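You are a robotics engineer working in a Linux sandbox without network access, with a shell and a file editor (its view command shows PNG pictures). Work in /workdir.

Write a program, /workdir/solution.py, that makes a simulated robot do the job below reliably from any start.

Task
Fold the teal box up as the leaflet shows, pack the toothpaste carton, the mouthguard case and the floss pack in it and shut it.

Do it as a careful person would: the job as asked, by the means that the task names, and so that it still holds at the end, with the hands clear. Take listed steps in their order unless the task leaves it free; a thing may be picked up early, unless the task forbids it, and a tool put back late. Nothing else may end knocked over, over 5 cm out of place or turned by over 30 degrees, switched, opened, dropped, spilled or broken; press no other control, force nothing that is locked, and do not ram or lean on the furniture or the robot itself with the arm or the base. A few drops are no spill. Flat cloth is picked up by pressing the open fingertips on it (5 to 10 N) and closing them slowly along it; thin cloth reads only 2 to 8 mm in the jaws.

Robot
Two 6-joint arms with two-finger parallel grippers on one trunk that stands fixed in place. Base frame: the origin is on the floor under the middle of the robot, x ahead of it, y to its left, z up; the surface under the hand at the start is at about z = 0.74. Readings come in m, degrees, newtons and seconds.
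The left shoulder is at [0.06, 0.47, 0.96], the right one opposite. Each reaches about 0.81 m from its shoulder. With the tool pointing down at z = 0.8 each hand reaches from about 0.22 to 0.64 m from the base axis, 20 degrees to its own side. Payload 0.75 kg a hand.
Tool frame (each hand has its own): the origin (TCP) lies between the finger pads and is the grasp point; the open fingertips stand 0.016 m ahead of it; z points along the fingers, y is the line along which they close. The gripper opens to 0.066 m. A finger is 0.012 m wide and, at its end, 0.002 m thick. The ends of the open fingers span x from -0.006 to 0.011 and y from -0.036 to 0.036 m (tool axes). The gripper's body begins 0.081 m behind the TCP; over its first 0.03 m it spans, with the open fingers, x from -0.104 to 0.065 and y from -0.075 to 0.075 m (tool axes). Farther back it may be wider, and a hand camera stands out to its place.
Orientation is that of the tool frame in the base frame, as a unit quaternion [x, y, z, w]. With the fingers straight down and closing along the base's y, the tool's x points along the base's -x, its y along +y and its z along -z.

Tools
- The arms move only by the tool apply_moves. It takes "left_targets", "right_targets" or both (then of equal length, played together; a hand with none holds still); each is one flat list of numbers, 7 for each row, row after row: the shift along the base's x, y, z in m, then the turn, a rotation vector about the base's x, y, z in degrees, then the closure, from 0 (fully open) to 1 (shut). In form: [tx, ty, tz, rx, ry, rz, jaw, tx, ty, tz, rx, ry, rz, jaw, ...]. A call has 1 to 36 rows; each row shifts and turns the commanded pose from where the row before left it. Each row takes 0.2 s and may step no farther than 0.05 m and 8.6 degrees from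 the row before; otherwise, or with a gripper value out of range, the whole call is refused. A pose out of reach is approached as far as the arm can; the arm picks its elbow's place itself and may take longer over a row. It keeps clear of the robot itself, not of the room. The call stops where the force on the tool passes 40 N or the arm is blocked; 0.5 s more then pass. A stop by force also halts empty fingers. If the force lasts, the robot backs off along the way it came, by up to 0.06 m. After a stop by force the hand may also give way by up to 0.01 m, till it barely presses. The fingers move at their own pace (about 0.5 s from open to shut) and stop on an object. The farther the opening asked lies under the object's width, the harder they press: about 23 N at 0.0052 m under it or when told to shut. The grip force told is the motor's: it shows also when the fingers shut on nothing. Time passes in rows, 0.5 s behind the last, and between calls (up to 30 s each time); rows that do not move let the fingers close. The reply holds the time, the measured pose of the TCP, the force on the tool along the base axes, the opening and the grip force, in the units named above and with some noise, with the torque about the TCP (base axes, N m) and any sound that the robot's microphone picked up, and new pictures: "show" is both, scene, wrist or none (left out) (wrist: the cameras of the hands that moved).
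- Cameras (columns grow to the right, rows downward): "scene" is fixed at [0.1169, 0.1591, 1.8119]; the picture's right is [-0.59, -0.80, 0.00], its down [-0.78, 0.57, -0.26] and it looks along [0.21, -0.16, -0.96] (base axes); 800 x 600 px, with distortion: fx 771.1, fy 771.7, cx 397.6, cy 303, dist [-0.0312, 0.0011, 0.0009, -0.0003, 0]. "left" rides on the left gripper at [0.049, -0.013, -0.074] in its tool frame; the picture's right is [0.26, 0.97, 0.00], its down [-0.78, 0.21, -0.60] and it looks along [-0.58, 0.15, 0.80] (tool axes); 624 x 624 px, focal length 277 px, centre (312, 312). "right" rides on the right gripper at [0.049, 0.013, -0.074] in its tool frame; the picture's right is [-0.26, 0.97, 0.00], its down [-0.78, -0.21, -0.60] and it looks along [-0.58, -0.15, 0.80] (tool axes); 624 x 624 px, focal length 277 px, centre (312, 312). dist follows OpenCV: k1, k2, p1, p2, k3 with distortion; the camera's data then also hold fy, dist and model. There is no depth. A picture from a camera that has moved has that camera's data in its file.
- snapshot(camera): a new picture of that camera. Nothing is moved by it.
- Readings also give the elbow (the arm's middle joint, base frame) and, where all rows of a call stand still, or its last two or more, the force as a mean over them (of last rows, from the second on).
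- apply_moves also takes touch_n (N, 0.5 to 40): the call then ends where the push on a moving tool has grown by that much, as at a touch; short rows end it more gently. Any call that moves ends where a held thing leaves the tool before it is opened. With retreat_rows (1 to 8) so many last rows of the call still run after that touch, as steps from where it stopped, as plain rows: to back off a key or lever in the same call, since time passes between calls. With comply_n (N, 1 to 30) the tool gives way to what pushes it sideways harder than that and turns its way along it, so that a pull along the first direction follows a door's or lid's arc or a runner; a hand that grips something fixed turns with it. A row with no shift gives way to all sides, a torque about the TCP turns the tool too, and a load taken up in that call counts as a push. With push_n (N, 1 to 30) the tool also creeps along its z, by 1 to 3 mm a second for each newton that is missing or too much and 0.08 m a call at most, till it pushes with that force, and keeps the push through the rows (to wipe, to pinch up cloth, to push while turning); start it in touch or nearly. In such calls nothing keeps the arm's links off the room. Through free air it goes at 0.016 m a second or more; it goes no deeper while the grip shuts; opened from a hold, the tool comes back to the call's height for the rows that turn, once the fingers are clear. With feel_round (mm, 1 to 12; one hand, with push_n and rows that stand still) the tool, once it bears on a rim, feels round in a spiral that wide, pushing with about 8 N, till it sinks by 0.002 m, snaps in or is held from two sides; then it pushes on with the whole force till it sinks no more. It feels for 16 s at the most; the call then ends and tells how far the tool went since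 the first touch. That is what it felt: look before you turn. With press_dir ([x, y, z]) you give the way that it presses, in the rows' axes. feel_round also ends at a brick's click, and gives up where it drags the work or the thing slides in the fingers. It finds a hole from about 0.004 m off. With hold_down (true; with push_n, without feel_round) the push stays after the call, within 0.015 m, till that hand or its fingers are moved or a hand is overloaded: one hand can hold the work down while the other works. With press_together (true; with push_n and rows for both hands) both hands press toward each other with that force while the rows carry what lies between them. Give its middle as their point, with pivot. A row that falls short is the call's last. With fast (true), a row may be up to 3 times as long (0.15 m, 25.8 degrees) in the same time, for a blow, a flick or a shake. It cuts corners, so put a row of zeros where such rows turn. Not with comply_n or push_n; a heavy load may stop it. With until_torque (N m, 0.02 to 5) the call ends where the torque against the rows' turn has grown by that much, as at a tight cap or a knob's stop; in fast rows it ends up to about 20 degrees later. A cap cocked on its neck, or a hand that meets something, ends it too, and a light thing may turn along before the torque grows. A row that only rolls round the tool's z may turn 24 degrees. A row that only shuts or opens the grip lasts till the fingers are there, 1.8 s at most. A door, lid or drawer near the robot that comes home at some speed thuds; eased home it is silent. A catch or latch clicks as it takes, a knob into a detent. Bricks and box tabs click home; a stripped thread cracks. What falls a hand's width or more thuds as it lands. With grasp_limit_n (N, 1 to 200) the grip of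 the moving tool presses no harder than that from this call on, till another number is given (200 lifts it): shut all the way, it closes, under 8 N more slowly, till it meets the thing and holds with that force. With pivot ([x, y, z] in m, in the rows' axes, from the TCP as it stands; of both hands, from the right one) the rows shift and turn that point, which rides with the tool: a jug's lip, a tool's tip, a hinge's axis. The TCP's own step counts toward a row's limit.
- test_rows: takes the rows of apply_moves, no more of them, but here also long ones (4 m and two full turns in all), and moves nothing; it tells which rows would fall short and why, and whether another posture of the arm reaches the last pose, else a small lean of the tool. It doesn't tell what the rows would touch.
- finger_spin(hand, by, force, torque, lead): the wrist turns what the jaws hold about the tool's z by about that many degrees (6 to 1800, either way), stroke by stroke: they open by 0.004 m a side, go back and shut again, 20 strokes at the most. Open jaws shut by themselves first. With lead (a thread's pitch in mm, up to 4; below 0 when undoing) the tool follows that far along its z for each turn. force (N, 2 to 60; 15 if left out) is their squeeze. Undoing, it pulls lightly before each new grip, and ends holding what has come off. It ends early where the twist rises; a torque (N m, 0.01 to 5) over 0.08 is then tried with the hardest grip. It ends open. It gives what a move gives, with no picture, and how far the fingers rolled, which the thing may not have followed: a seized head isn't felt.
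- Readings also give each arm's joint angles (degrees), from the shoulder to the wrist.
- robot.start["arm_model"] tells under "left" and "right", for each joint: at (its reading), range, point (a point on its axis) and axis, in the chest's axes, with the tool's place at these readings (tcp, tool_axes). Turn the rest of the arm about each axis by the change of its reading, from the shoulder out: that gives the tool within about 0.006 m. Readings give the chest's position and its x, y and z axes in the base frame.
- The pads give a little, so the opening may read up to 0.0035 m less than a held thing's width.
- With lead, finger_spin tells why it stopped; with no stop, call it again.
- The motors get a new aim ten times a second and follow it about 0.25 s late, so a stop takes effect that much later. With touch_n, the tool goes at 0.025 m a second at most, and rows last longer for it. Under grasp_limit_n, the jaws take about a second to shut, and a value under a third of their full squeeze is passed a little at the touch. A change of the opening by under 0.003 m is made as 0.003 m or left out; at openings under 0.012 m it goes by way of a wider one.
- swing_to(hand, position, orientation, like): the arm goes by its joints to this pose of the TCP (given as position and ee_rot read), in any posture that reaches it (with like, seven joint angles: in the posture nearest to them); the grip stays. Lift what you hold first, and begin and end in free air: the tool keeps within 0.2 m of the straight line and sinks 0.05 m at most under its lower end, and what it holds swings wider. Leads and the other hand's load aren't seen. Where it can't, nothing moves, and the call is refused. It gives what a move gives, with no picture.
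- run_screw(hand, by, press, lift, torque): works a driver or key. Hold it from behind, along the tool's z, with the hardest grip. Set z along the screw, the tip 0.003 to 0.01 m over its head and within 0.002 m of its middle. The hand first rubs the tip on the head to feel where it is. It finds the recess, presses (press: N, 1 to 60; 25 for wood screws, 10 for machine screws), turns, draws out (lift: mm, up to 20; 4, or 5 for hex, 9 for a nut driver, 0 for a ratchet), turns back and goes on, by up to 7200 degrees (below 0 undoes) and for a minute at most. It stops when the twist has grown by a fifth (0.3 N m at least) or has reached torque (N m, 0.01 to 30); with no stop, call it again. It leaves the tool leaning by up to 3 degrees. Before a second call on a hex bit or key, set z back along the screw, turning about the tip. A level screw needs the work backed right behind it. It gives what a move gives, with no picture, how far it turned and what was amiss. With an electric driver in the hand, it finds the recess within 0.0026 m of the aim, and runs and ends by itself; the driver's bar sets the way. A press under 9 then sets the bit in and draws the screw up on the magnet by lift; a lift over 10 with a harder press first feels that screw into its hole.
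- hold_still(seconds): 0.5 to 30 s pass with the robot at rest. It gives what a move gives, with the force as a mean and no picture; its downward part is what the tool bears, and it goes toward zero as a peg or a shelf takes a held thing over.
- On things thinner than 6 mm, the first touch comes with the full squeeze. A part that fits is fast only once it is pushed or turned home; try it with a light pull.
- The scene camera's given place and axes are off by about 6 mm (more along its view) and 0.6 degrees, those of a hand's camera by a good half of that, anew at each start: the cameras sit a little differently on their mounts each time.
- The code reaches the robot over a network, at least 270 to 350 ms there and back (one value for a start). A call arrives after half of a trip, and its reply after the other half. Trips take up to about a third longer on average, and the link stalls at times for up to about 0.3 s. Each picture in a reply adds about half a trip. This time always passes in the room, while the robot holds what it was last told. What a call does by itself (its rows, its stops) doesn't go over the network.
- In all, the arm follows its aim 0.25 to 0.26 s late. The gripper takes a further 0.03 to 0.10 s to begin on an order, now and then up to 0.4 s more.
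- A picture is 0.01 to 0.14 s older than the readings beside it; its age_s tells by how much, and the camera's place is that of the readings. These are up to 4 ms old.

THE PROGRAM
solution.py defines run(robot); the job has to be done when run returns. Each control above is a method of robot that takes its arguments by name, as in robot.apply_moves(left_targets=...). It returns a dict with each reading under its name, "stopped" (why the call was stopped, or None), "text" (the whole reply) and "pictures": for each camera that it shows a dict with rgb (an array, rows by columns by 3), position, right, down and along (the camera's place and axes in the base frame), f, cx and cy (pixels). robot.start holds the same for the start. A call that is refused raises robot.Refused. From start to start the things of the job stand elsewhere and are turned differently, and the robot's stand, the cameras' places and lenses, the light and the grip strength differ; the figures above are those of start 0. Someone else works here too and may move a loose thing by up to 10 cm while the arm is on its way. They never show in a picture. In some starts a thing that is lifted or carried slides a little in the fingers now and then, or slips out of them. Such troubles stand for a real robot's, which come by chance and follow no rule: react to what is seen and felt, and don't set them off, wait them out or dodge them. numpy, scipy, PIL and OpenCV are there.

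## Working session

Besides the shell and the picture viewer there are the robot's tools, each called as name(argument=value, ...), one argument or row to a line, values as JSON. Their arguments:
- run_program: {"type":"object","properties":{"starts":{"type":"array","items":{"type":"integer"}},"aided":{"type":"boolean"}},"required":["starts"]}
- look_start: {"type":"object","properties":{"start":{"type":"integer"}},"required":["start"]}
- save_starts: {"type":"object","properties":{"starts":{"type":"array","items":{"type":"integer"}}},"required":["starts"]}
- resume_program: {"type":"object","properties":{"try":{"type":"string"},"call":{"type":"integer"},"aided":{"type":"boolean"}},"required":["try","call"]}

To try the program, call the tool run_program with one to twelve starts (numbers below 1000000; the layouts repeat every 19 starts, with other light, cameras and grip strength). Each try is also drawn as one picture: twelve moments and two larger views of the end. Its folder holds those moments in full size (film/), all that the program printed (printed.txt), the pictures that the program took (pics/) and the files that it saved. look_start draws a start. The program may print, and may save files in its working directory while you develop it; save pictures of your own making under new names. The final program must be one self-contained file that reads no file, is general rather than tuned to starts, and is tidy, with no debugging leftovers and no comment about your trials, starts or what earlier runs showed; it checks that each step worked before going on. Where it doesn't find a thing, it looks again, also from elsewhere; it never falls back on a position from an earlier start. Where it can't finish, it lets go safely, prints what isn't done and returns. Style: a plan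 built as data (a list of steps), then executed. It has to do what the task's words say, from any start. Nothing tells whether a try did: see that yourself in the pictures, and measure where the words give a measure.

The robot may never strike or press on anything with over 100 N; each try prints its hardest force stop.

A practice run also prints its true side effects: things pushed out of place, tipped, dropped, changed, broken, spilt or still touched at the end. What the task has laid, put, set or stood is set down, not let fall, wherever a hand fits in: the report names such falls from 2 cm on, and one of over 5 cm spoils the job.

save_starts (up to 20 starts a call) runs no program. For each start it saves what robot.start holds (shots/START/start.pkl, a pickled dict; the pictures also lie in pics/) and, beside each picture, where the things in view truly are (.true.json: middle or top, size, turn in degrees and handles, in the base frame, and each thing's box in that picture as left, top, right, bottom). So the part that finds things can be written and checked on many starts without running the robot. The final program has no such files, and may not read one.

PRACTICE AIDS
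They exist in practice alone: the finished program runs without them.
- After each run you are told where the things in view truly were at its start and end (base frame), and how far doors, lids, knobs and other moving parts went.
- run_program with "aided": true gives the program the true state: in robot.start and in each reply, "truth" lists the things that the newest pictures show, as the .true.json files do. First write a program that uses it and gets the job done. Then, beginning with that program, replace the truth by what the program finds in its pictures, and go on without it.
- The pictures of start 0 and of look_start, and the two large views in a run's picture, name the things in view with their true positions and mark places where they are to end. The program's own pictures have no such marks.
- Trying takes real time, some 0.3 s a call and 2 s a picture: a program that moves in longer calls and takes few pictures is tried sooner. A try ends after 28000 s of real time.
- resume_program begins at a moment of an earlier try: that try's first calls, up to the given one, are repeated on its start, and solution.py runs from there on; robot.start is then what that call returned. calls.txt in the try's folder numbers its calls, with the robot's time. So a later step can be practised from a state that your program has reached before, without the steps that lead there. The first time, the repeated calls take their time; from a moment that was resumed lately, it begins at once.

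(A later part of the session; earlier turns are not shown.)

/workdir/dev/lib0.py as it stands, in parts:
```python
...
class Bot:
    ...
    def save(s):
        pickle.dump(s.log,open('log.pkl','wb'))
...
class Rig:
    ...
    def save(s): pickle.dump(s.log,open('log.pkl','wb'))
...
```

View /workdir/v/end067.png

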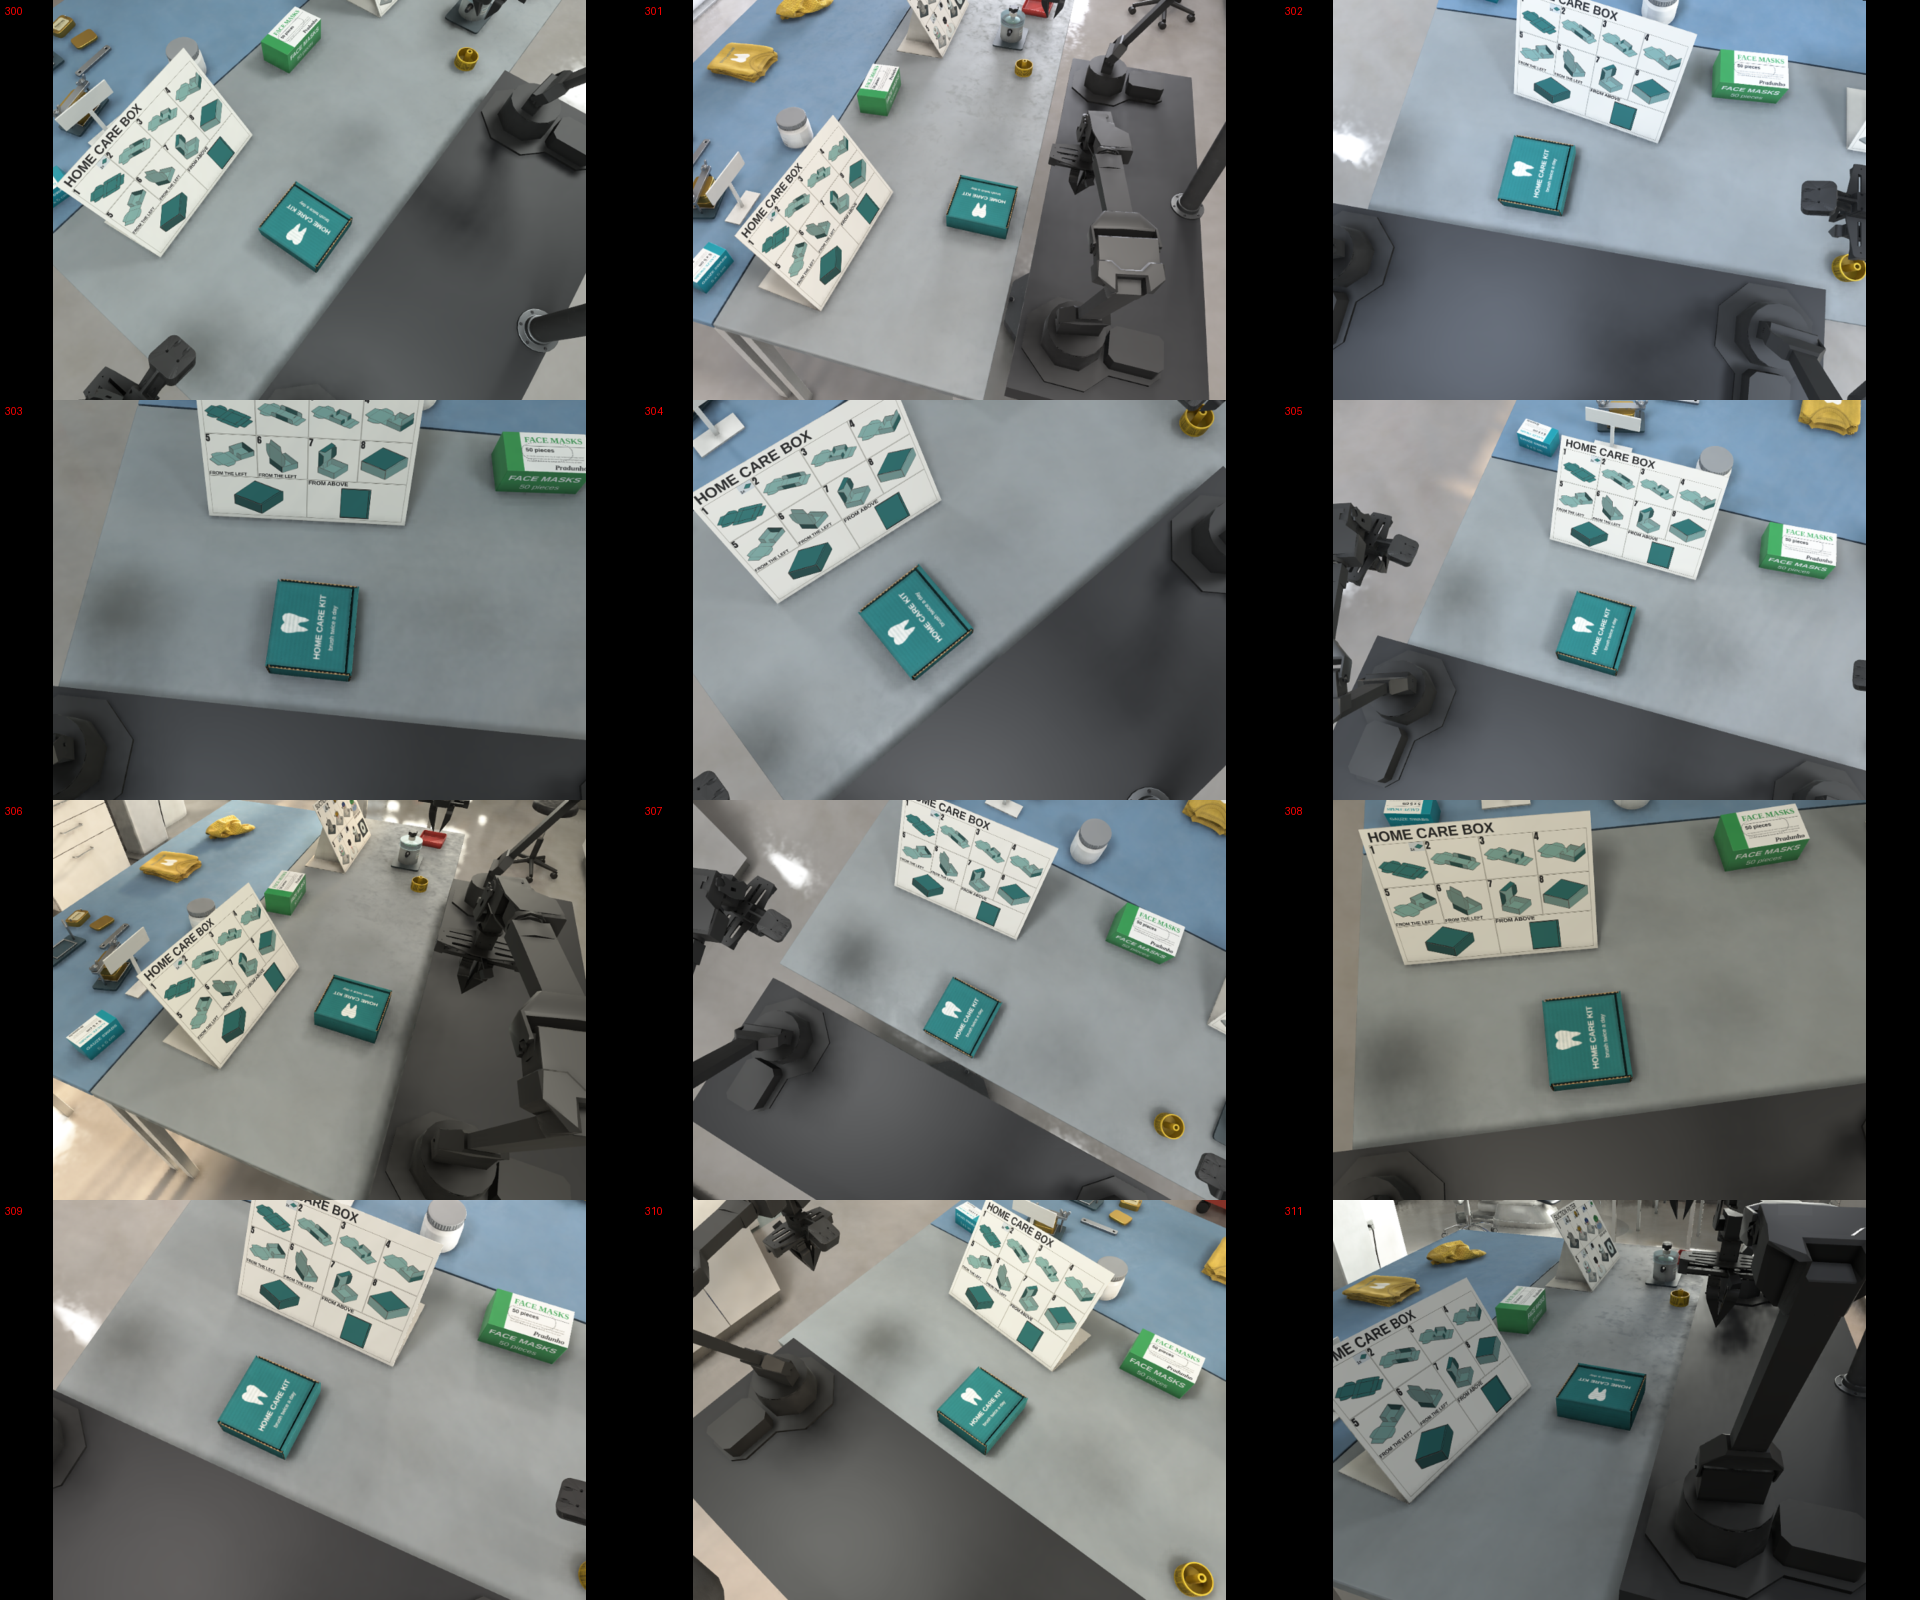

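run_program(
  starts=[312,313,314,315,316,317,318],
)

```text
start 312: the program ran to its end; ended at 1756 s after 943 calls; force stops 1, the hardest at 40 N; side effects: none; picture: runs/068_start312/film.png
truly, at the start (base frame, m): teal box middle [0.411, 0.144, 0.741], turned -19.0 degrees; toothpaste carton middle [0.632, -0.104, 0.753], turned 74.0 degrees; teal box inside top [0.412, 0.146, 0.743], turned -19.0 degrees; mouthguard case middle [0.542, -0.115, 0.752], turned -80.0 degrees; floss pack middle [0.464, -0.17, 0.75], turned -86.0 degrees; teal box left side middle [0.304, 0.18, 0.741], turned to -0.0 degrees (shut 90.0, open 0.0); teal box back wall middle [0.444, 0.242, 0.741], turned to -0.0 degrees (shut 90.0, open 0.0); teal box left back ear middle [0.337, 0.277, 0.741], turned to 0.0 degrees (shut 90.0, open 0.0); teal box front wall middle [0.378, 0.046, 0.741], turned to -0.0 degrees (shut 90.0, open 0.0); teal box left front ear middle [0.272, 0.083, 0.741], turned to -0.0 degrees (shut 90.0, open 0.0); teal box inner wall middle [0.36, -0.01, 0.741], turned to -0.0 degrees (shut 90.0, open 0.0); teal box right side middle [0.519, 0.108, 0.741], turned to -0.0 degrees (shut 90.0, open 0.0); teal box wall top middle [0.369, 0.018, 0.741], turned to -0.0 degrees (shut 90.0, open 0.0); teal box right back ear middle [0.551, 0.205, 0.741], turned to 0.0 degrees (shut 90.0, open 0.0); teal box lid middle [0.476, 0.335, 0.741], turned to 0.0 degrees (shut 90.0, open 0.0); teal box left lid wing middle [0.38, 0.371, 0.741], turned to 0.0 degrees (shut 90.0, open 0.0)
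truly, at the end (base frame, m): teal box middle [0.345, 0.099, 0.741], turned -1.0 degrees; toothpaste carton middle [0.346, 0.143, 0.756], turned 179.0 degrees; teal box inside top [0.345, 0.101, 0.743], turned -1.0 degrees; mouthguard case middle [0.371, 0.078, 0.755], turned -91.0 degrees; floss pack middle [0.304, 0.082, 0.753], turned -89.0 degrees; new sieve middle [0.35, -0.65, 0.766], turned -90.0 degrees
truly, parts that move: teal box left side turns from 90 (shut) to 0 (open) degrees: -0 at the start, -0 to 141.7 on the way, 89.7 at the end; teal box back wall turns from 90 (shut) to 0 (open) degrees: -0 at the start, -4.8 to 90.6 on the way, 87.8 at the end; teal box left back ear turns from 90 (shut) to 0 (open) degrees: 0 at the start, -11.1 to 162 on the way, 89.5 at the end; teal box front wall turns from 90 (shut) to 0 (open) degrees: -0 at the start, -1.1 to 90.6 on the way, 89.5 at the end; teal box left front ear turns from 90 (shut) to 0 (open) degrees: -0 at the start, -11 to 151.3 on the way, 89.6 at the end; teal box inner wall turns from 90 (shut) to 0 (open) degrees: -0 at the start, -0 to 124.8 on the way, 86.7 at the end; teal box right side turns from 90 (shut) to 0 (open) degrees: -0 at the start, -0 to 144.3 on the way, 89.7 at the end; teal box wall top turns from 90 (shut) to 0 (open) degrees: -0 at the start, -0.4 to 93.1 on the way, 92.5 at the end
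Attempt 1 to crease the near wing failed: stopped in row 3 (left hand): the force on the tool passed its limit at 40 N (the readings are from after the stop); the commanded pose is now the measured one.
The box is folded, packed and shut.

start 313: the program ran to its end; ended at 1749 s after 929 calls; force stops 0; side effects: none; picture: runs/068_start313/film.png
truly, at the start (base frame, m): teal box middle [0.318, 0.246, 0.741], turned -23.0 degrees; toothpaste carton middle [0.321, -0.029, 0.753], turned -113.0 degrees; teal box inside top [0.319, 0.248, 0.743], turned -23.0 degrees; mouthguard case middle [0.447, -0.091, 0.752], turned -172.0 degrees; floss pack middle [0.466, 0.067, 0.75], turned -24.0 degrees; teal box back wall middle [0.359, 0.341, 0.741], turned to -0.0 degrees (shut 90.0, open 0.0); teal box left back ear middle [0.255, 0.385, 0.741], turned to 0.0 degrees (shut 90.0, open 0.0); teal box lid middle [0.398, 0.431, 0.741], turned to 0.0 degrees (shut 90.0, open 0.0); teal box left side middle [0.214, 0.291, 0.741], turned to -0.0 degrees (shut 90.0, open 0.0); teal box left lid wing middle [0.305, 0.474, 0.741], turned to 0.0 degrees (shut 90.0, open 0.0); teal box right back ear middle [0.463, 0.296, 0.741], turned to 0.0 degrees (shut 90.0, open 0.0); teal box right side middle [0.422, 0.201, 0.741], turned to -0.0 degrees (shut 90.0, open 0.0); teal box right lid wing middle [0.493, 0.394, 0.741], turned to 0.0 degrees (shut 90.0, open 0.0); teal box front wall middle [0.278, 0.151, 0.741], turned to -0.0 degrees (shut 90.0, open 0.0); teal box lid flap middle [0.435, 0.517, 0.741], turned to 0.0 degrees (shut 90.0, open 0.0); teal box left front ear middle [0.174, 0.197, 0.741], turned to -0.0 degrees (shut 90.0, open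 0.0)
truly, at the end (base frame, m): teal box middle [0.348, 0.102, 0.741], turned -1.0 degrees; toothpaste carton middle [0.35, 0.144, 0.756], turned 180.0 degrees; teal box inside top [0.348, 0.103, 0.743], turned -1.0 degrees; mouthguard case middle [0.373, 0.084, 0.755], turned -90.0 degrees; floss pack middle [0.31, 0.084, 0.753], turned 180.0 degrees; new sieve middle [0.3, -0.55, 0.766], turned -90.0 degrees
truly, parts that move: teal box back wall turns from 90 (shut) to 0 (open) degrees: -0 at the start, -1.4 to 90.5 on the way, 87.6 at the end; teal box left back ear turns from 90 (shut) to 0 (open) degrees: 0 at the start, -18.2 to 161.5 on the way, 89.5 at the end; teal box lid turns from 90 (shut) to 0 (open) degrees: 0 at the start, -3.7 to 92.4 on the way, 92.4 at the end; teal box left side turns from 90 (shut) to 0 (open) degrees: -0 at the start, -0 to 144.6 on the way, 89.4 at the end; teal box left lid wing turns from 90 (shut) to 0 (open) degrees: 0 at the start, 0 to 158.2 on the way, 88.6 at the end; teal box right back ear turns from 90 (shut) to 0 (open) degrees: 0 at the start, -21 to 161.3 on the way, 91 at the end; teal box right side turns from 90 (shut) to 0 (open) degrees: -0 at the start, -0 to 145.7 on the way, 89.4 at the end; teal box right lid wing turns from 90 (shut) to 0 (open) degrees: 0 at the start, 0 to 155.5 on the way, 88 at the end
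Attempt 1 to clear the toothpaste carton away failed: the toothpaste carton has moved.
The box is folded, packed and shut.

start 314: the program ran to its end; ended at 1711 s after 912 calls; force stops 0; side effects: none; picture: runs/068_start314/film.png
truly, at the start (base frame, m): teal box middle [0.292, 0.145, 0.741], turned -13.0 degrees; toothpaste carton middle [0.274, -0.095, 0.753], turned -38.0 degrees; teal box inside top [0.293, 0.147, 0.743], turned -13.0 degrees; mouthguard case middle [0.389, -0.179, 0.752], turned -118.0 degrees; floss pack middle [0.459, -0.059, 0.75], turned 105.0 degrees; teal box inner wall middle [0.257, -0.013, 0.741], turned to -0.0 degrees (shut 90.0, open 0.0); teal box right front ear middle [0.38, 0.02, 0.741], turned to -0.0 degrees (shut 90.0, open 0.0); teal box back wall middle [0.315, 0.246, 0.741], turned to -0.0 degrees (shut 90.0, open 0.0); teal box wall top middle [0.263, 0.015, 0.741], turned to -0.0 degrees (shut 90.0, open 0.0); teal box right side middle [0.403, 0.12, 0.741], turned to -0.0 degrees (shut 90.0, open 0.0); teal box front wall middle [0.27, 0.044, 0.741], turned to -0.0 degrees (shut 90.0, open 0.0); teal box left side middle [0.182, 0.17, 0.741], turned to -0.0 degrees (shut 90.0, open 0.0); teal box right back ear middle [0.425, 0.22, 0.741], turned to 0.0 degrees (shut 90.0, open 0.0); teal box left back ear middle [0.205, 0.27, 0.741], turned to 0.0 degrees (shut 90.0, open 0.0); teal box left front ear middle [0.16, 0.07, 0.741], turned to -0.0 degrees (shut 90.0, open 0.0); teal box lid middle [0.337, 0.342, 0.741], turned to 0.0 degrees (shut 90.0, open 0.0)
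truly, at the end (base frame, m): teal box middle [0.341, 0.099, 0.741], turned 0.0 degrees; toothpaste carton middle [0.344, 0.144, 0.756], turned 0.0 degrees; teal box inside top [0.341, 0.101, 0.743], turned 0.0 degrees; mouthguard case middle [0.364, 0.08, 0.755], turned -93.0 degrees; floss pack middle [0.299, 0.083, 0.753], turned 91.0 degrees; new sieve middle [0.3, -0.6, 0.766], turned -90.0 degrees
truly, parts that move: teal box inner wall turns from 90 (shut) to 0 (open) degrees: -0 at the start, -0 to 121.9 on the way, 90.3 at the end; teal box right front ear turns from 90 (shut) to 0 (open) degrees: -0 at the start, -16.9 to 152 on the way, 89.6 at the end; teal box back wall turns from 90 (shut) to 0 (open) degrees: -0 at the start, -2.7 to 90.6 on the way, 87.7 at the end; teal box wall top turns from 90 (shut) to 0 (open) degrees: -0 at the start, -0.1 to 90.2 on the way, 89 at the end; teal box right side turns from 90 (shut) to 0 (open) degrees: -0 at the start, -0 to 144.2 on the way, 89.4 at the end; teal box front wall turns from 90 (shut) to 0 (open) degrees: -0 at the start, -3 to 91.3 on the way, 89.5 at the end; teal box left side turns from 90 (shut) to 0 (open) degrees: -0 at the start, -0 to 142.9 on the way, 89.4 at the end; teal box right back ear turns from 90 (shut) to 0 (open) degrees: 0 at the start, -17.2 to 160.7 on the way, 92.4 at the end
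The box is folded, packed and shut.

start 315: the program ran to its end; ended at 1816 s after 940 calls; force stops 1, the hardest at 40 N; side effects: none; picture: runs/068_start315/film.png
truly, at the start (base frame, m): teal box middle [0.355, 0.193, 0.741], turned -10.0 degrees; toothpaste carton middle [0.434, -0.107, 0.753], turned 1.0 degrees; teal box inside top [0.355, 0.194, 0.743], turned -10.0 degrees; mouthguard case middle [0.394, -0.281, 0.752], turned -67.0 degrees; floss pack middle [0.48, -0.013, 0.75], turned -10.0 degrees; teal box front wall middle [0.337, 0.091, 0.741], turned to -0.0 degrees (shut 90.0, open 0.0); teal box wall top middle [0.332, 0.061, 0.741], turned to -0.0 degrees (shut 90.0, open 0.0); teal box inner wall middle [0.327, 0.032, 0.741], turned to -0.0 degrees (shut 90.0, open 0.0); teal box left front ear middle [0.226, 0.11, 0.741], turned to -0.0 degrees (shut 90.0, open 0.0); teal box right front ear middle [0.449, 0.073, 0.741], turned to -0.0 degrees (shut 90.0, open 0.0); teal box left side middle [0.243, 0.212, 0.741], turned to -0.0 degrees (shut 90.0, open 0.0); teal box right side middle [0.466, 0.174, 0.741], turned to -0.0 degrees (shut 90.0, open 0.0); teal box back wall middle [0.372, 0.294, 0.741], turned to -0.0 degrees (shut 90.0, open 0.0); teal box left back ear middle [0.26, 0.313, 0.741], turned to 0.0 degrees (shut 90.0, open 0.0); teal box right back ear middle [0.483, 0.275, 0.741], turned to 0.0 degrees (shut 90.0, open 0.0); teal box lid middle [0.388, 0.391, 0.741], turned to 0.0 degrees (shut 90.0, open 0.0)
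truly, at the end (base frame, m): teal box middle [0.35, 0.095, 0.741], turned -1.0 degrees; toothpaste carton middle [0.349, 0.138, 0.756], turned 0.0 degrees; teal box inside top [0.35, 0.097, 0.743], turned -1.0 degrees; mouthguard case middle [0.373, 0.076, 0.755], turned 88.0 degrees; floss pack middle [0.307, 0.08, 0.753], turned -1.0 degrees; teal box wall top middle [0.348, 0.021, 0.795], turned to 90.3 degrees (shut 90.0, open 0.0); teal box front wall middle [0.348, 0.018, 0.768], turned to 89.5 degrees (shut 90.0, open 0.0); teal box lid flap middle [0.349, 0.03, 0.773], turned to 87.6 degrees (shut 90.0, open 0.0); teal box inner wall middle [0.348, 0.025, 0.768], turned to 88.9 degrees (shut 90.0, open 0.0); teal box left lid wing middle [0.267, 0.1, 0.775], turned to 88.0 degrees (shut 90.0, open 0.0); teal box left side middle [0.263, 0.096, 0.768], turned to 89.3 degrees (shut 90.0, open 0.0)
truly, parts that move: teal box front wall turns from 90 (shut) to 0 (open) degrees: -0 at the start, -2.6 to 90.8 on the way, 89.5 at the end; teal box wall top turns from 90 (shut) to 0 (open) degrees: -0 at the start, -0.4 to 90.9 on the way, 90.3 at the end; teal box inner wall turns from 90 (shut) to 0 (open) degrees: -0 at the start, -0 to 125.6 on the way, 88.9 at the end; teal box left front ear turns from 90 (shut) to 0 (open) degrees: -0 at the start, -17.1 to 151.7 on the way, 89.6 at the end; teal box right front ear turns from 90 (shut) to 0 (open) degrees: -0 at the start, -22.3 to 150 on the way, 89.6 at the end; teal box left side turns from 90 (shut) to 0 (open) degrees: -0 at the start, -0 to 144.1 on the way, 89.3 at the end; teal box right side turns from 90 (shut) to 0 (open) degrees: -0 at the start, -0 to 146.1 on the way, 89.3 at the end; teal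 box back wall turns from 90 (shut) to 0 (open) degrees: -0 at the start, -1.4 to 90.6 on the way, 87.6 at the end
Attempt 1 to clear the toothpaste carton away failed: the toothpaste carton is not between the fingers.
Attempt 1 to crease the near wing failed: stopped in row 3 (left hand): the force on the tool passed its limit at 40 N (the readings are from after the stop); the commanded pose is now the measured one.
Attempt 1 to pack the floss pack failed: the floss pack has moved.
The box is folded, packed and shut.

start 316: the program ran to its end; ended at 1858 s after 946 calls; force stops 0; side effects: none; picture: runs/068_start316/film.png
truly, at the start (base frame, m): teal box middle [0.291, 0.146, 0.741], turned -8.0 degrees; toothpaste carton middle [0.318, -0.112, 0.753], turned -42.0 degrees; teal box inside top [0.291, 0.147, 0.743], turned -8.0 degrees; mouthguard case middle [0.308, -0.273, 0.752], turned 175.0 degrees; floss pack middle [0.458, -0.119, 0.75], turned 171.0 degrees; teal box right side middle [0.403, 0.131, 0.741], turned to -0.0 degrees (shut 90.0, open 0.0); teal box front wall middle [0.277, 0.043, 0.741], turned to -0.0 degrees (shut 90.0, open 0.0); teal box right front ear middle [0.39, 0.029, 0.741], turned to -0.0 degrees (shut 90.0, open 0.0); teal box wall top middle [0.273, 0.014, 0.741], turned to -0.0 degrees (shut 90.0, open 0.0); teal box inner wall middle [0.27, -0.015, 0.741], turned to -0.0 degrees (shut 90.0, open 0.0); teal box back wall middle [0.305, 0.248, 0.741], turned to -0.0 degrees (shut 90.0, open 0.0); teal box right back ear middle [0.417, 0.232, 0.741], turned to 0.0 degrees (shut 90.0, open 0.0); teal box left side middle [0.179, 0.161, 0.741], turned to -0.0 degrees (shut 90.0, open 0.0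); teal box left front ear middle [0.165, 0.059, 0.741], turned to -0.0 degrees (shut 90.0, open 0.0); teal box left back ear middle [0.193, 0.262, 0.741], turned to 0.0 degrees (shut 90.0, open 0.0); teal box lid middle [0.318, 0.345, 0.741], turned to 0.0 degrees (shut 90.0, open 0.0)
truly, at the end (base frame, m): teal box middle [0.347, 0.103, 0.741], turned -1.0 degrees; toothpaste carton middle [0.35, 0.145, 0.756], turned 179.0 degrees; teal box inside top [0.347, 0.104, 0.743], turned -1.0 degrees; mouthguard case middle [0.371, 0.081, 0.755], turned -92.0 degrees; floss pack middle [0.305, 0.087, 0.753], turned 180.0 degrees; new sieve middle [0.25, -0.65, 0.766], turned -90.0 degrees
truly, parts that move: teal box right side turns from 90 (shut) to 0 (open) degrees: -0 at the start, -0 to 147 on the way, 89.4 at the end; teal box front wall turns from 90 (shut) to 0 (open) degrees: -0 at the start, -1.1 to 90.6 on the way, 89.5 at the end; teal box right front ear turns from 90 (shut) to 0 (open) degrees: -0 at the start, -24.2 to 151 on the way, 89.6 at the end; teal box wall top turns from 90 (shut) to 0 (open) degrees: -0 at the start, -0.3 to 89.6 on the way, 89 at the end; teal box inner wall turns from 90 (shut) to 0 (open) degrees: -0 at the start, -0.1 to 127.4 on the way, 90.2 at the end; teal box back wall turns from 90 (shut) to 0 (open) degrees: -0 at the start, -1.3 to 90.6 on the way, 87.7 at the end; teal box right back ear turns from 90 (shut) to 0 (open) degrees: 0 at the start, -24.5 to 159.8 on the way, 92.4 at the end; teal box left side turns from 90 (shut) to 0 (open) degrees: -0 at the start, -0 to 146.9 on the way, 89.4 at the end
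The box is folded, packed and shut.

start 317: the program ran to its end; ended at 1808 s after 971 calls; force stops 1, the hardest at 40 N; side effects: none; picture: runs/068_start317/film.png
truly, at the start (base frame, m): teal box middle [0.323, 0.225, 0.741], turned 20.0 degrees; toothpaste carton middle [0.364, -0.02, 0.753], turned -157.0 degrees; teal box inside top [0.322, 0.226, 0.743], turned 20.0 degrees; mouthguard case middle [0.397, -0.22, 0.752], turned -10.0 degrees; floss pack middle [0.503, -0.118, 0.75], turned -171.0 degrees; teal box front wall middle [0.359, 0.128, 0.741], turned to -0.0 degrees (shut 90.0, open 0.0); teal box right side middle [0.429, 0.264, 0.741], turned to -0.0 degrees (shut 90.0, open 0.0); teal box wall top middle [0.369, 0.1, 0.741], turned to -0.0 degrees (shut 90.0, open 0.0); teal box right front ear middle [0.464, 0.168, 0.741], turned to -0.0 degrees (shut 90.0, open 0.0); teal box inner wall middle [0.38, 0.072, 0.741], turned to -0.0 degrees (shut 90.0, open 0.0); teal box back wall middle [0.287, 0.321, 0.741], turned to -0.0 degrees (shut 90.0, open 0.0); teal box left side middle [0.217, 0.185, 0.741], turned to 0.0 degrees (shut 90.0, open 0.0); teal box right back ear middle [0.393, 0.36, 0.741], turned to 0.0 degrees (shut 90.0, open 0.0); teal box left front ear middle [0.253, 0.089, 0.741], turned to -0.0 degrees (shut 90.0, open 0.0); teal box left back ear middle [0.181, 0.281, 0.741], turned to 0.0 degrees (shut 90.0, open 0.0); teal box lid middle [0.252, 0.413, 0.741], turned to -0.0 degrees (shut 90.0, open 0.0)
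truly, at the end (base frame, m): teal box middle [0.342, 0.1, 0.741], turned 0.0 degrees; toothpaste carton middle [0.337, 0.145, 0.756], turned 0.0 degrees; teal box inside top [0.342, 0.101, 0.743], turned 0.0 degrees; mouthguard case middle [0.369, 0.081, 0.755], turned 90.0 degrees; floss pack middle [0.3, 0.084, 0.753], turned -180.0 degrees; new sieve middle [0.3, -0.55, 0.766], turned -90.0 degrees
truly, parts that move: teal box front wall turns from 90 (shut) to 0 (open) degrees: -0 at the start, -3.1 to 91.7 on the way, 89.5 at the end; teal box right side turns from 90 (shut) to 0 (open) degrees: -0 at the start, -0 to 140.3 on the way, 89.7 at the end; teal box wall top turns from 90 (shut) to 0 (open) degrees: -0 at the start, -0.1 to 94.2 on the way, 93.2 at the end; teal box right front ear turns from 90 (shut) to 0 (open) degrees: -0 at the start, -7.8 to 150.2 on the way, 89.6 at the end; teal box inner wall turns from 90 (shut) to 0 (open) degrees: -0 at the start, -0 to 123.7 on the way, 86.1 at the end; teal box back wall turns from 90 (shut) to 0 (open) degrees: -0 at the start, -2.4 to 90.6 on the way, 87.7 at the end; teal box left side turns from 90 (shut) to 0 (open) degrees: 0 at the start, 0 to 142.4 on the way, 89.7 at the end; teal box right back ear turns from 90 (shut) to 0 (open) degrees: 0 at the start, -8 to 160.7 on the way, 91.9 at the end
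Attempt 1 to fold the far side up failed: stopped in row 10 (left hand): the force on the tool passed its limit at 40 N (the readings are from after the stop); the commanded pose is now the measured one.
The box is folded, packed and shut.

start 318: the program ran to its end; ended at 1780 s after 933 calls; force stops 0; side effects: none; picture: runs/068_start318/film.png
truly, at the start (base frame, m): teal box middle [0.402, 0.192, 0.741], turned 0.0 degrees; toothpaste carton middle [0.314, -0.082, 0.753], turned -24.0 degrees; teal box inside top [0.402, 0.193, 0.743], turned 0.0 degrees; mouthguard case middle [0.494, -0.255, 0.752], turned -143.0 degrees; floss pack middle [0.492, -0.064, 0.75], turned 40.0 degrees; teal box front wall middle [0.403, 0.088, 0.741], turned to -0.0 degrees (shut 90.0, open 0.0); teal box left side middle [0.289, 0.191, 0.741], turned to -0.0 degrees (shut 90.0, open 0.0); teal box wall top middle [0.403, 0.058, 0.741], turned to -0.0 degrees (shut 90.0, open 0.0); teal box left front ear middle [0.29, 0.088, 0.741], turned to -0.0 degrees (shut 90.0, open 0.0); teal box back wall middle [0.402, 0.295, 0.741], turned to -0.0 degrees (shut 90.0, open 0.0); teal box right side middle [0.515, 0.192, 0.741], turned to -0.0 degrees (shut 90.0, open 0.0); teal box inner wall middle [0.403, 0.029, 0.741], turned to -0.0 degrees (shut 90.0, open 0.0); teal box left back ear middle [0.289, 0.293, 0.741], turned to 0.0 degrees (shut 90.0, open 0.0); teal box right front ear middle [0.516, 0.09, 0.741], turned to -0.0 degrees (shut 90.0, open 0.0); teal box right back ear middle [0.515, 0.295, 0.741], turned to 0.0 degrees (shut 90.0, open 0.0); teal box lid middle [0.401, 0.393, 0.741], turned to 0.0 degrees (shut 90.0, open 0.0)
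truly, at the end (base frame, m): teal box middle [0.339, 0.095, 0.741], turned 0.0 degrees; toothpaste carton middle [0.341, 0.14, 0.756], turned 0.0 degrees; teal box inside top [0.339, 0.096, 0.743], turned 0.0 degrees; mouthguard case middle [0.365, 0.075, 0.755], turned -93.0 degrees; floss pack middle [0.299, 0.081, 0.753], turned 1.0 degrees; new sieve middle [0.35, -0.6, 0.766], turned -90.0 degrees
truly, parts that move: teal box front wall turns from 90 (shut) to 0 (open) degrees: -0 at the start, -1.5 to 90.6 on the way, 89.5 at the end; teal box left side turns from 90 (shut) to 0 (open) degrees: -0 at the start, -0 to 142.3 on the way, 89.5 at the end; teal box wall top turns from 90 (shut) to 0 (open) degrees: -0 at the start, -0.1 to 92.6 on the way, 91.9 at the end; teal box left front ear turns from 90 (shut) to 0 (open) degrees: -0 at the start, -12.9 to 151.6 on the way, 89.6 at the end; teal box back wall turns from 90 (shut) to 0 (open) degrees: -0 at the start, -1.4 to 90.6 on the way, 87.6 at the end; teal box right side turns from 90 (shut) to 0 (open) degrees: -0 at the start, -0 to 145.6 on the way, 89.5 at the end; teal box inner wall turns from 90 (shut) to 0 (open) degrees: -0 at the start, -0 to 123.1 on the way, 87.4 at the end; teal box left back ear turns from 90 (shut) to 0 (open) degrees: 0 at the start, -13.1 to 162.9 on the way, 89.5 at the end
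Attempt 1 to clear the toothpaste carton away failed: the toothpaste carton has moved.
The box is folded, packed and shut.
```

```bash
cd /workdir && for s in 067_start300 068_start312 068_start318; do cmp solution.py runs/$s/solution.py && echo "same as $s"; done
python3 - <<'E'
import glob
from PIL import Image, ImageDraw
ims=[]
for s in range(312,319):
    f=sorted(glob.glob(f'runs/068_start{s}/film/11_*.png'))[-1]
    im=Image.open(f).convert('RGB')
    ImageDraw.Draw(im).text((5,5),str(s),fill=(255,0,0))
    ims.append(im)
W,H=ims[0].size
M=Image.new('RGB',(W*3,H*3))
for i,im in enumerate(ims): M.paste(im,((i%3)*W,(i//3)*H))
M.save('v/end068.png')
E
for d in runs/067_start3* runs/068_start3*; do echo "== $d"; cut -c1-170 $d/printed.txt; done
echo; grep -nE "open\(|pickle|np\.load|imread|imwrite|truth|^import|^from" solution.py
```

```text
same as 067_start300
same as 068_start312
same as 068_start318
== runs/067_start300
Attempt 1 to shut the lid failed: the lid jams.
The box is folded, packed and shut.
== runs/067_start301
Attempt 1 to clear the floss pack away failed: the floss pack has moved.
The box is folded, packed and shut.
== runs/067_start302
The box is folded, packed and shut.
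== runs/067_start303
Attempt 1 to pack the toothpaste carton failed: the toothpaste carton has moved.
The box is folded, packed and shut.
== runs/067_start304
Attempt 1 to clear the mouthguard case away failed: stopped in row 11 (right hand): the held thing left the tool; the commanded pose is now the measured one.
Attempt 1 to crease the lid's flap failed: stopped in row 1 (left hand): the force on the tool passed its limit at 47 N (the readings are from after the stop); the comman
The box is folded, packed and shut.
== runs/067_start305
Attempt 1 to clear the floss pack away failed: stopped in row 6 (right hand): the held thing left the tool; the commanded pose is now the measured one.
The box is folded, packed and shut.
== runs/067_start306
Attempt 1 to clear the toothpaste carton away failed: the toothpaste carton has moved.
Attempt 1 to fold the near side up failed: stopped in row 1 (left hand): the force on the tool passed its limit at 40 N (the readings are from after the stop); the comman
The box is folded, packed and shut.
== runs/067_start307
Attempt 1 to clear the toothpaste carton away failed: the toothpaste carton has moved.
Attempt 1 to pack the mouthguard case failed: stopped in row 8 (right hand): the held thing left the tool; the commanded pose is now the measured one.
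The box is folded, packed and shut.
== runs/067_start308
Attempt 1 to clear the mouthguard case away failed: the mouthguard case has moved.
Attempt 1 to lift the edge of the front wall failed: stopped in row 3 (right hand): the force on the tool passed its limit at 40 N (the readings are from after the stop);
The box is folded, packed and shut.
== runs/067_start309
Attempt 1 to clear the toothpaste carton away failed: the toothpaste carton has moved.
The box is folded, packed and shut.
== runs/067_start310
Attempt 1 to clear the floss pack away failed: the floss pack has slipped out.
The box is folded, packed and shut.
== runs/067_start311
Attempt 1 to fold the near side up failed: stopped in row 5 (left hand): the force on the tool passed its limit at 40 N (the readings are from after the stop); the comman
Attempt 2 to fold the near side up failed: stopped in row 4 (left hand): the force on the tool passed its limit at 40 N (the readings are from after the stop); the comman
Attempt 3 to fold the near side up failed: the near side does not bend over.
Attempt 4 to fold the near side up failed: the near side does not bend over.
Attempt 1 to lift the edge of the front wall failed: stopped in row 3 (right hand): the force on the tool passed its limit at 40 N (the readings are from after the stop);
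Attempt 1 to roll the front wall over the ears and click it in failed: the inner wall is not rolled in.
The box is folded, packed and shut.
== runs/068_start312
Attempt 1 to crease the near wing failed: stopped in row 3 (left hand): the force on the tool passed its limit at 40 N (the readings are from after the stop); the command
The box is folded, packed and shut.
== runs/068_start313
Attempt 1 to clear the toothpaste carton away failed: the toothpaste carton has moved.
The box is folded, packed and shut.
== runs/068_start314
The box is folded, packed and shut.
== runs/068_start315
Attempt 1 to clear the toothpaste carton away failed: the toothpaste carton is not between the fingers.
Attempt 1 to crease the near wing failed: stopped in row 3 (left hand): the force on the tool passed its limit at 40 N (the readings are from after the stop); the command
Attempt 1 to pack the floss pack failed: the floss pack has moved.
The box is folded, packed and shut.
== runs/068_start316
The box is folded, packed and shut.
== runs/068_start317
Attempt 1 to fold the far side up failed: stopped in row 10 (left hand): the force on the tool passed its limit at 40 N (the readings are from after the stop); the comman
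The box is folded, packed and shut.
== runs/068_start318
Attempt 1 to clear the toothpaste carton away failed: the toothpaste carton has moved.
The box is folded, packed and shut.

8:import re
9:from contextlib import suppress
10:from dataclasses import dataclass, field
12:import cv2
13:import numpy as np
14:from scipy.ndimage import map_coordinates
15:from scipy.spatial.transform import Rotation
```

View /workdir/v/end068.png

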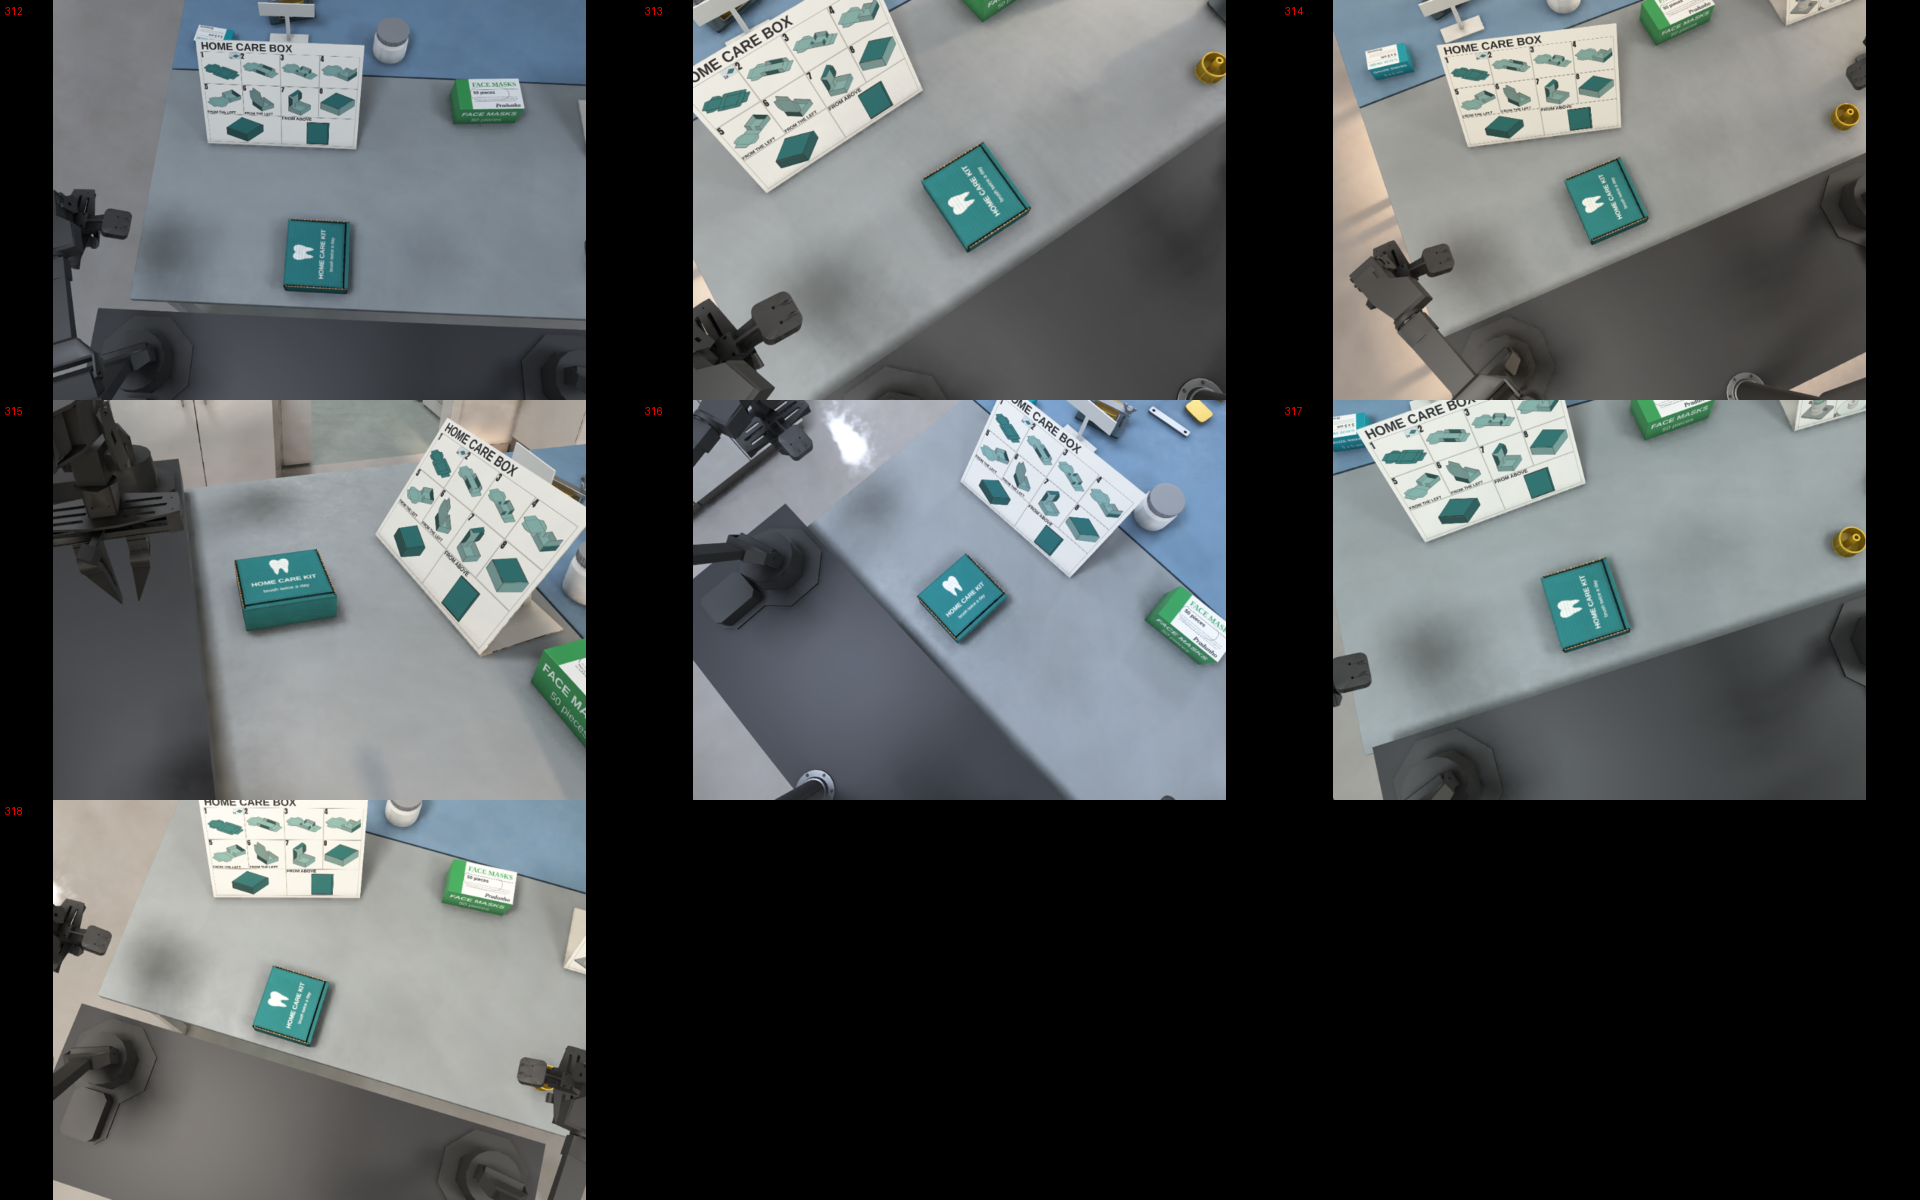

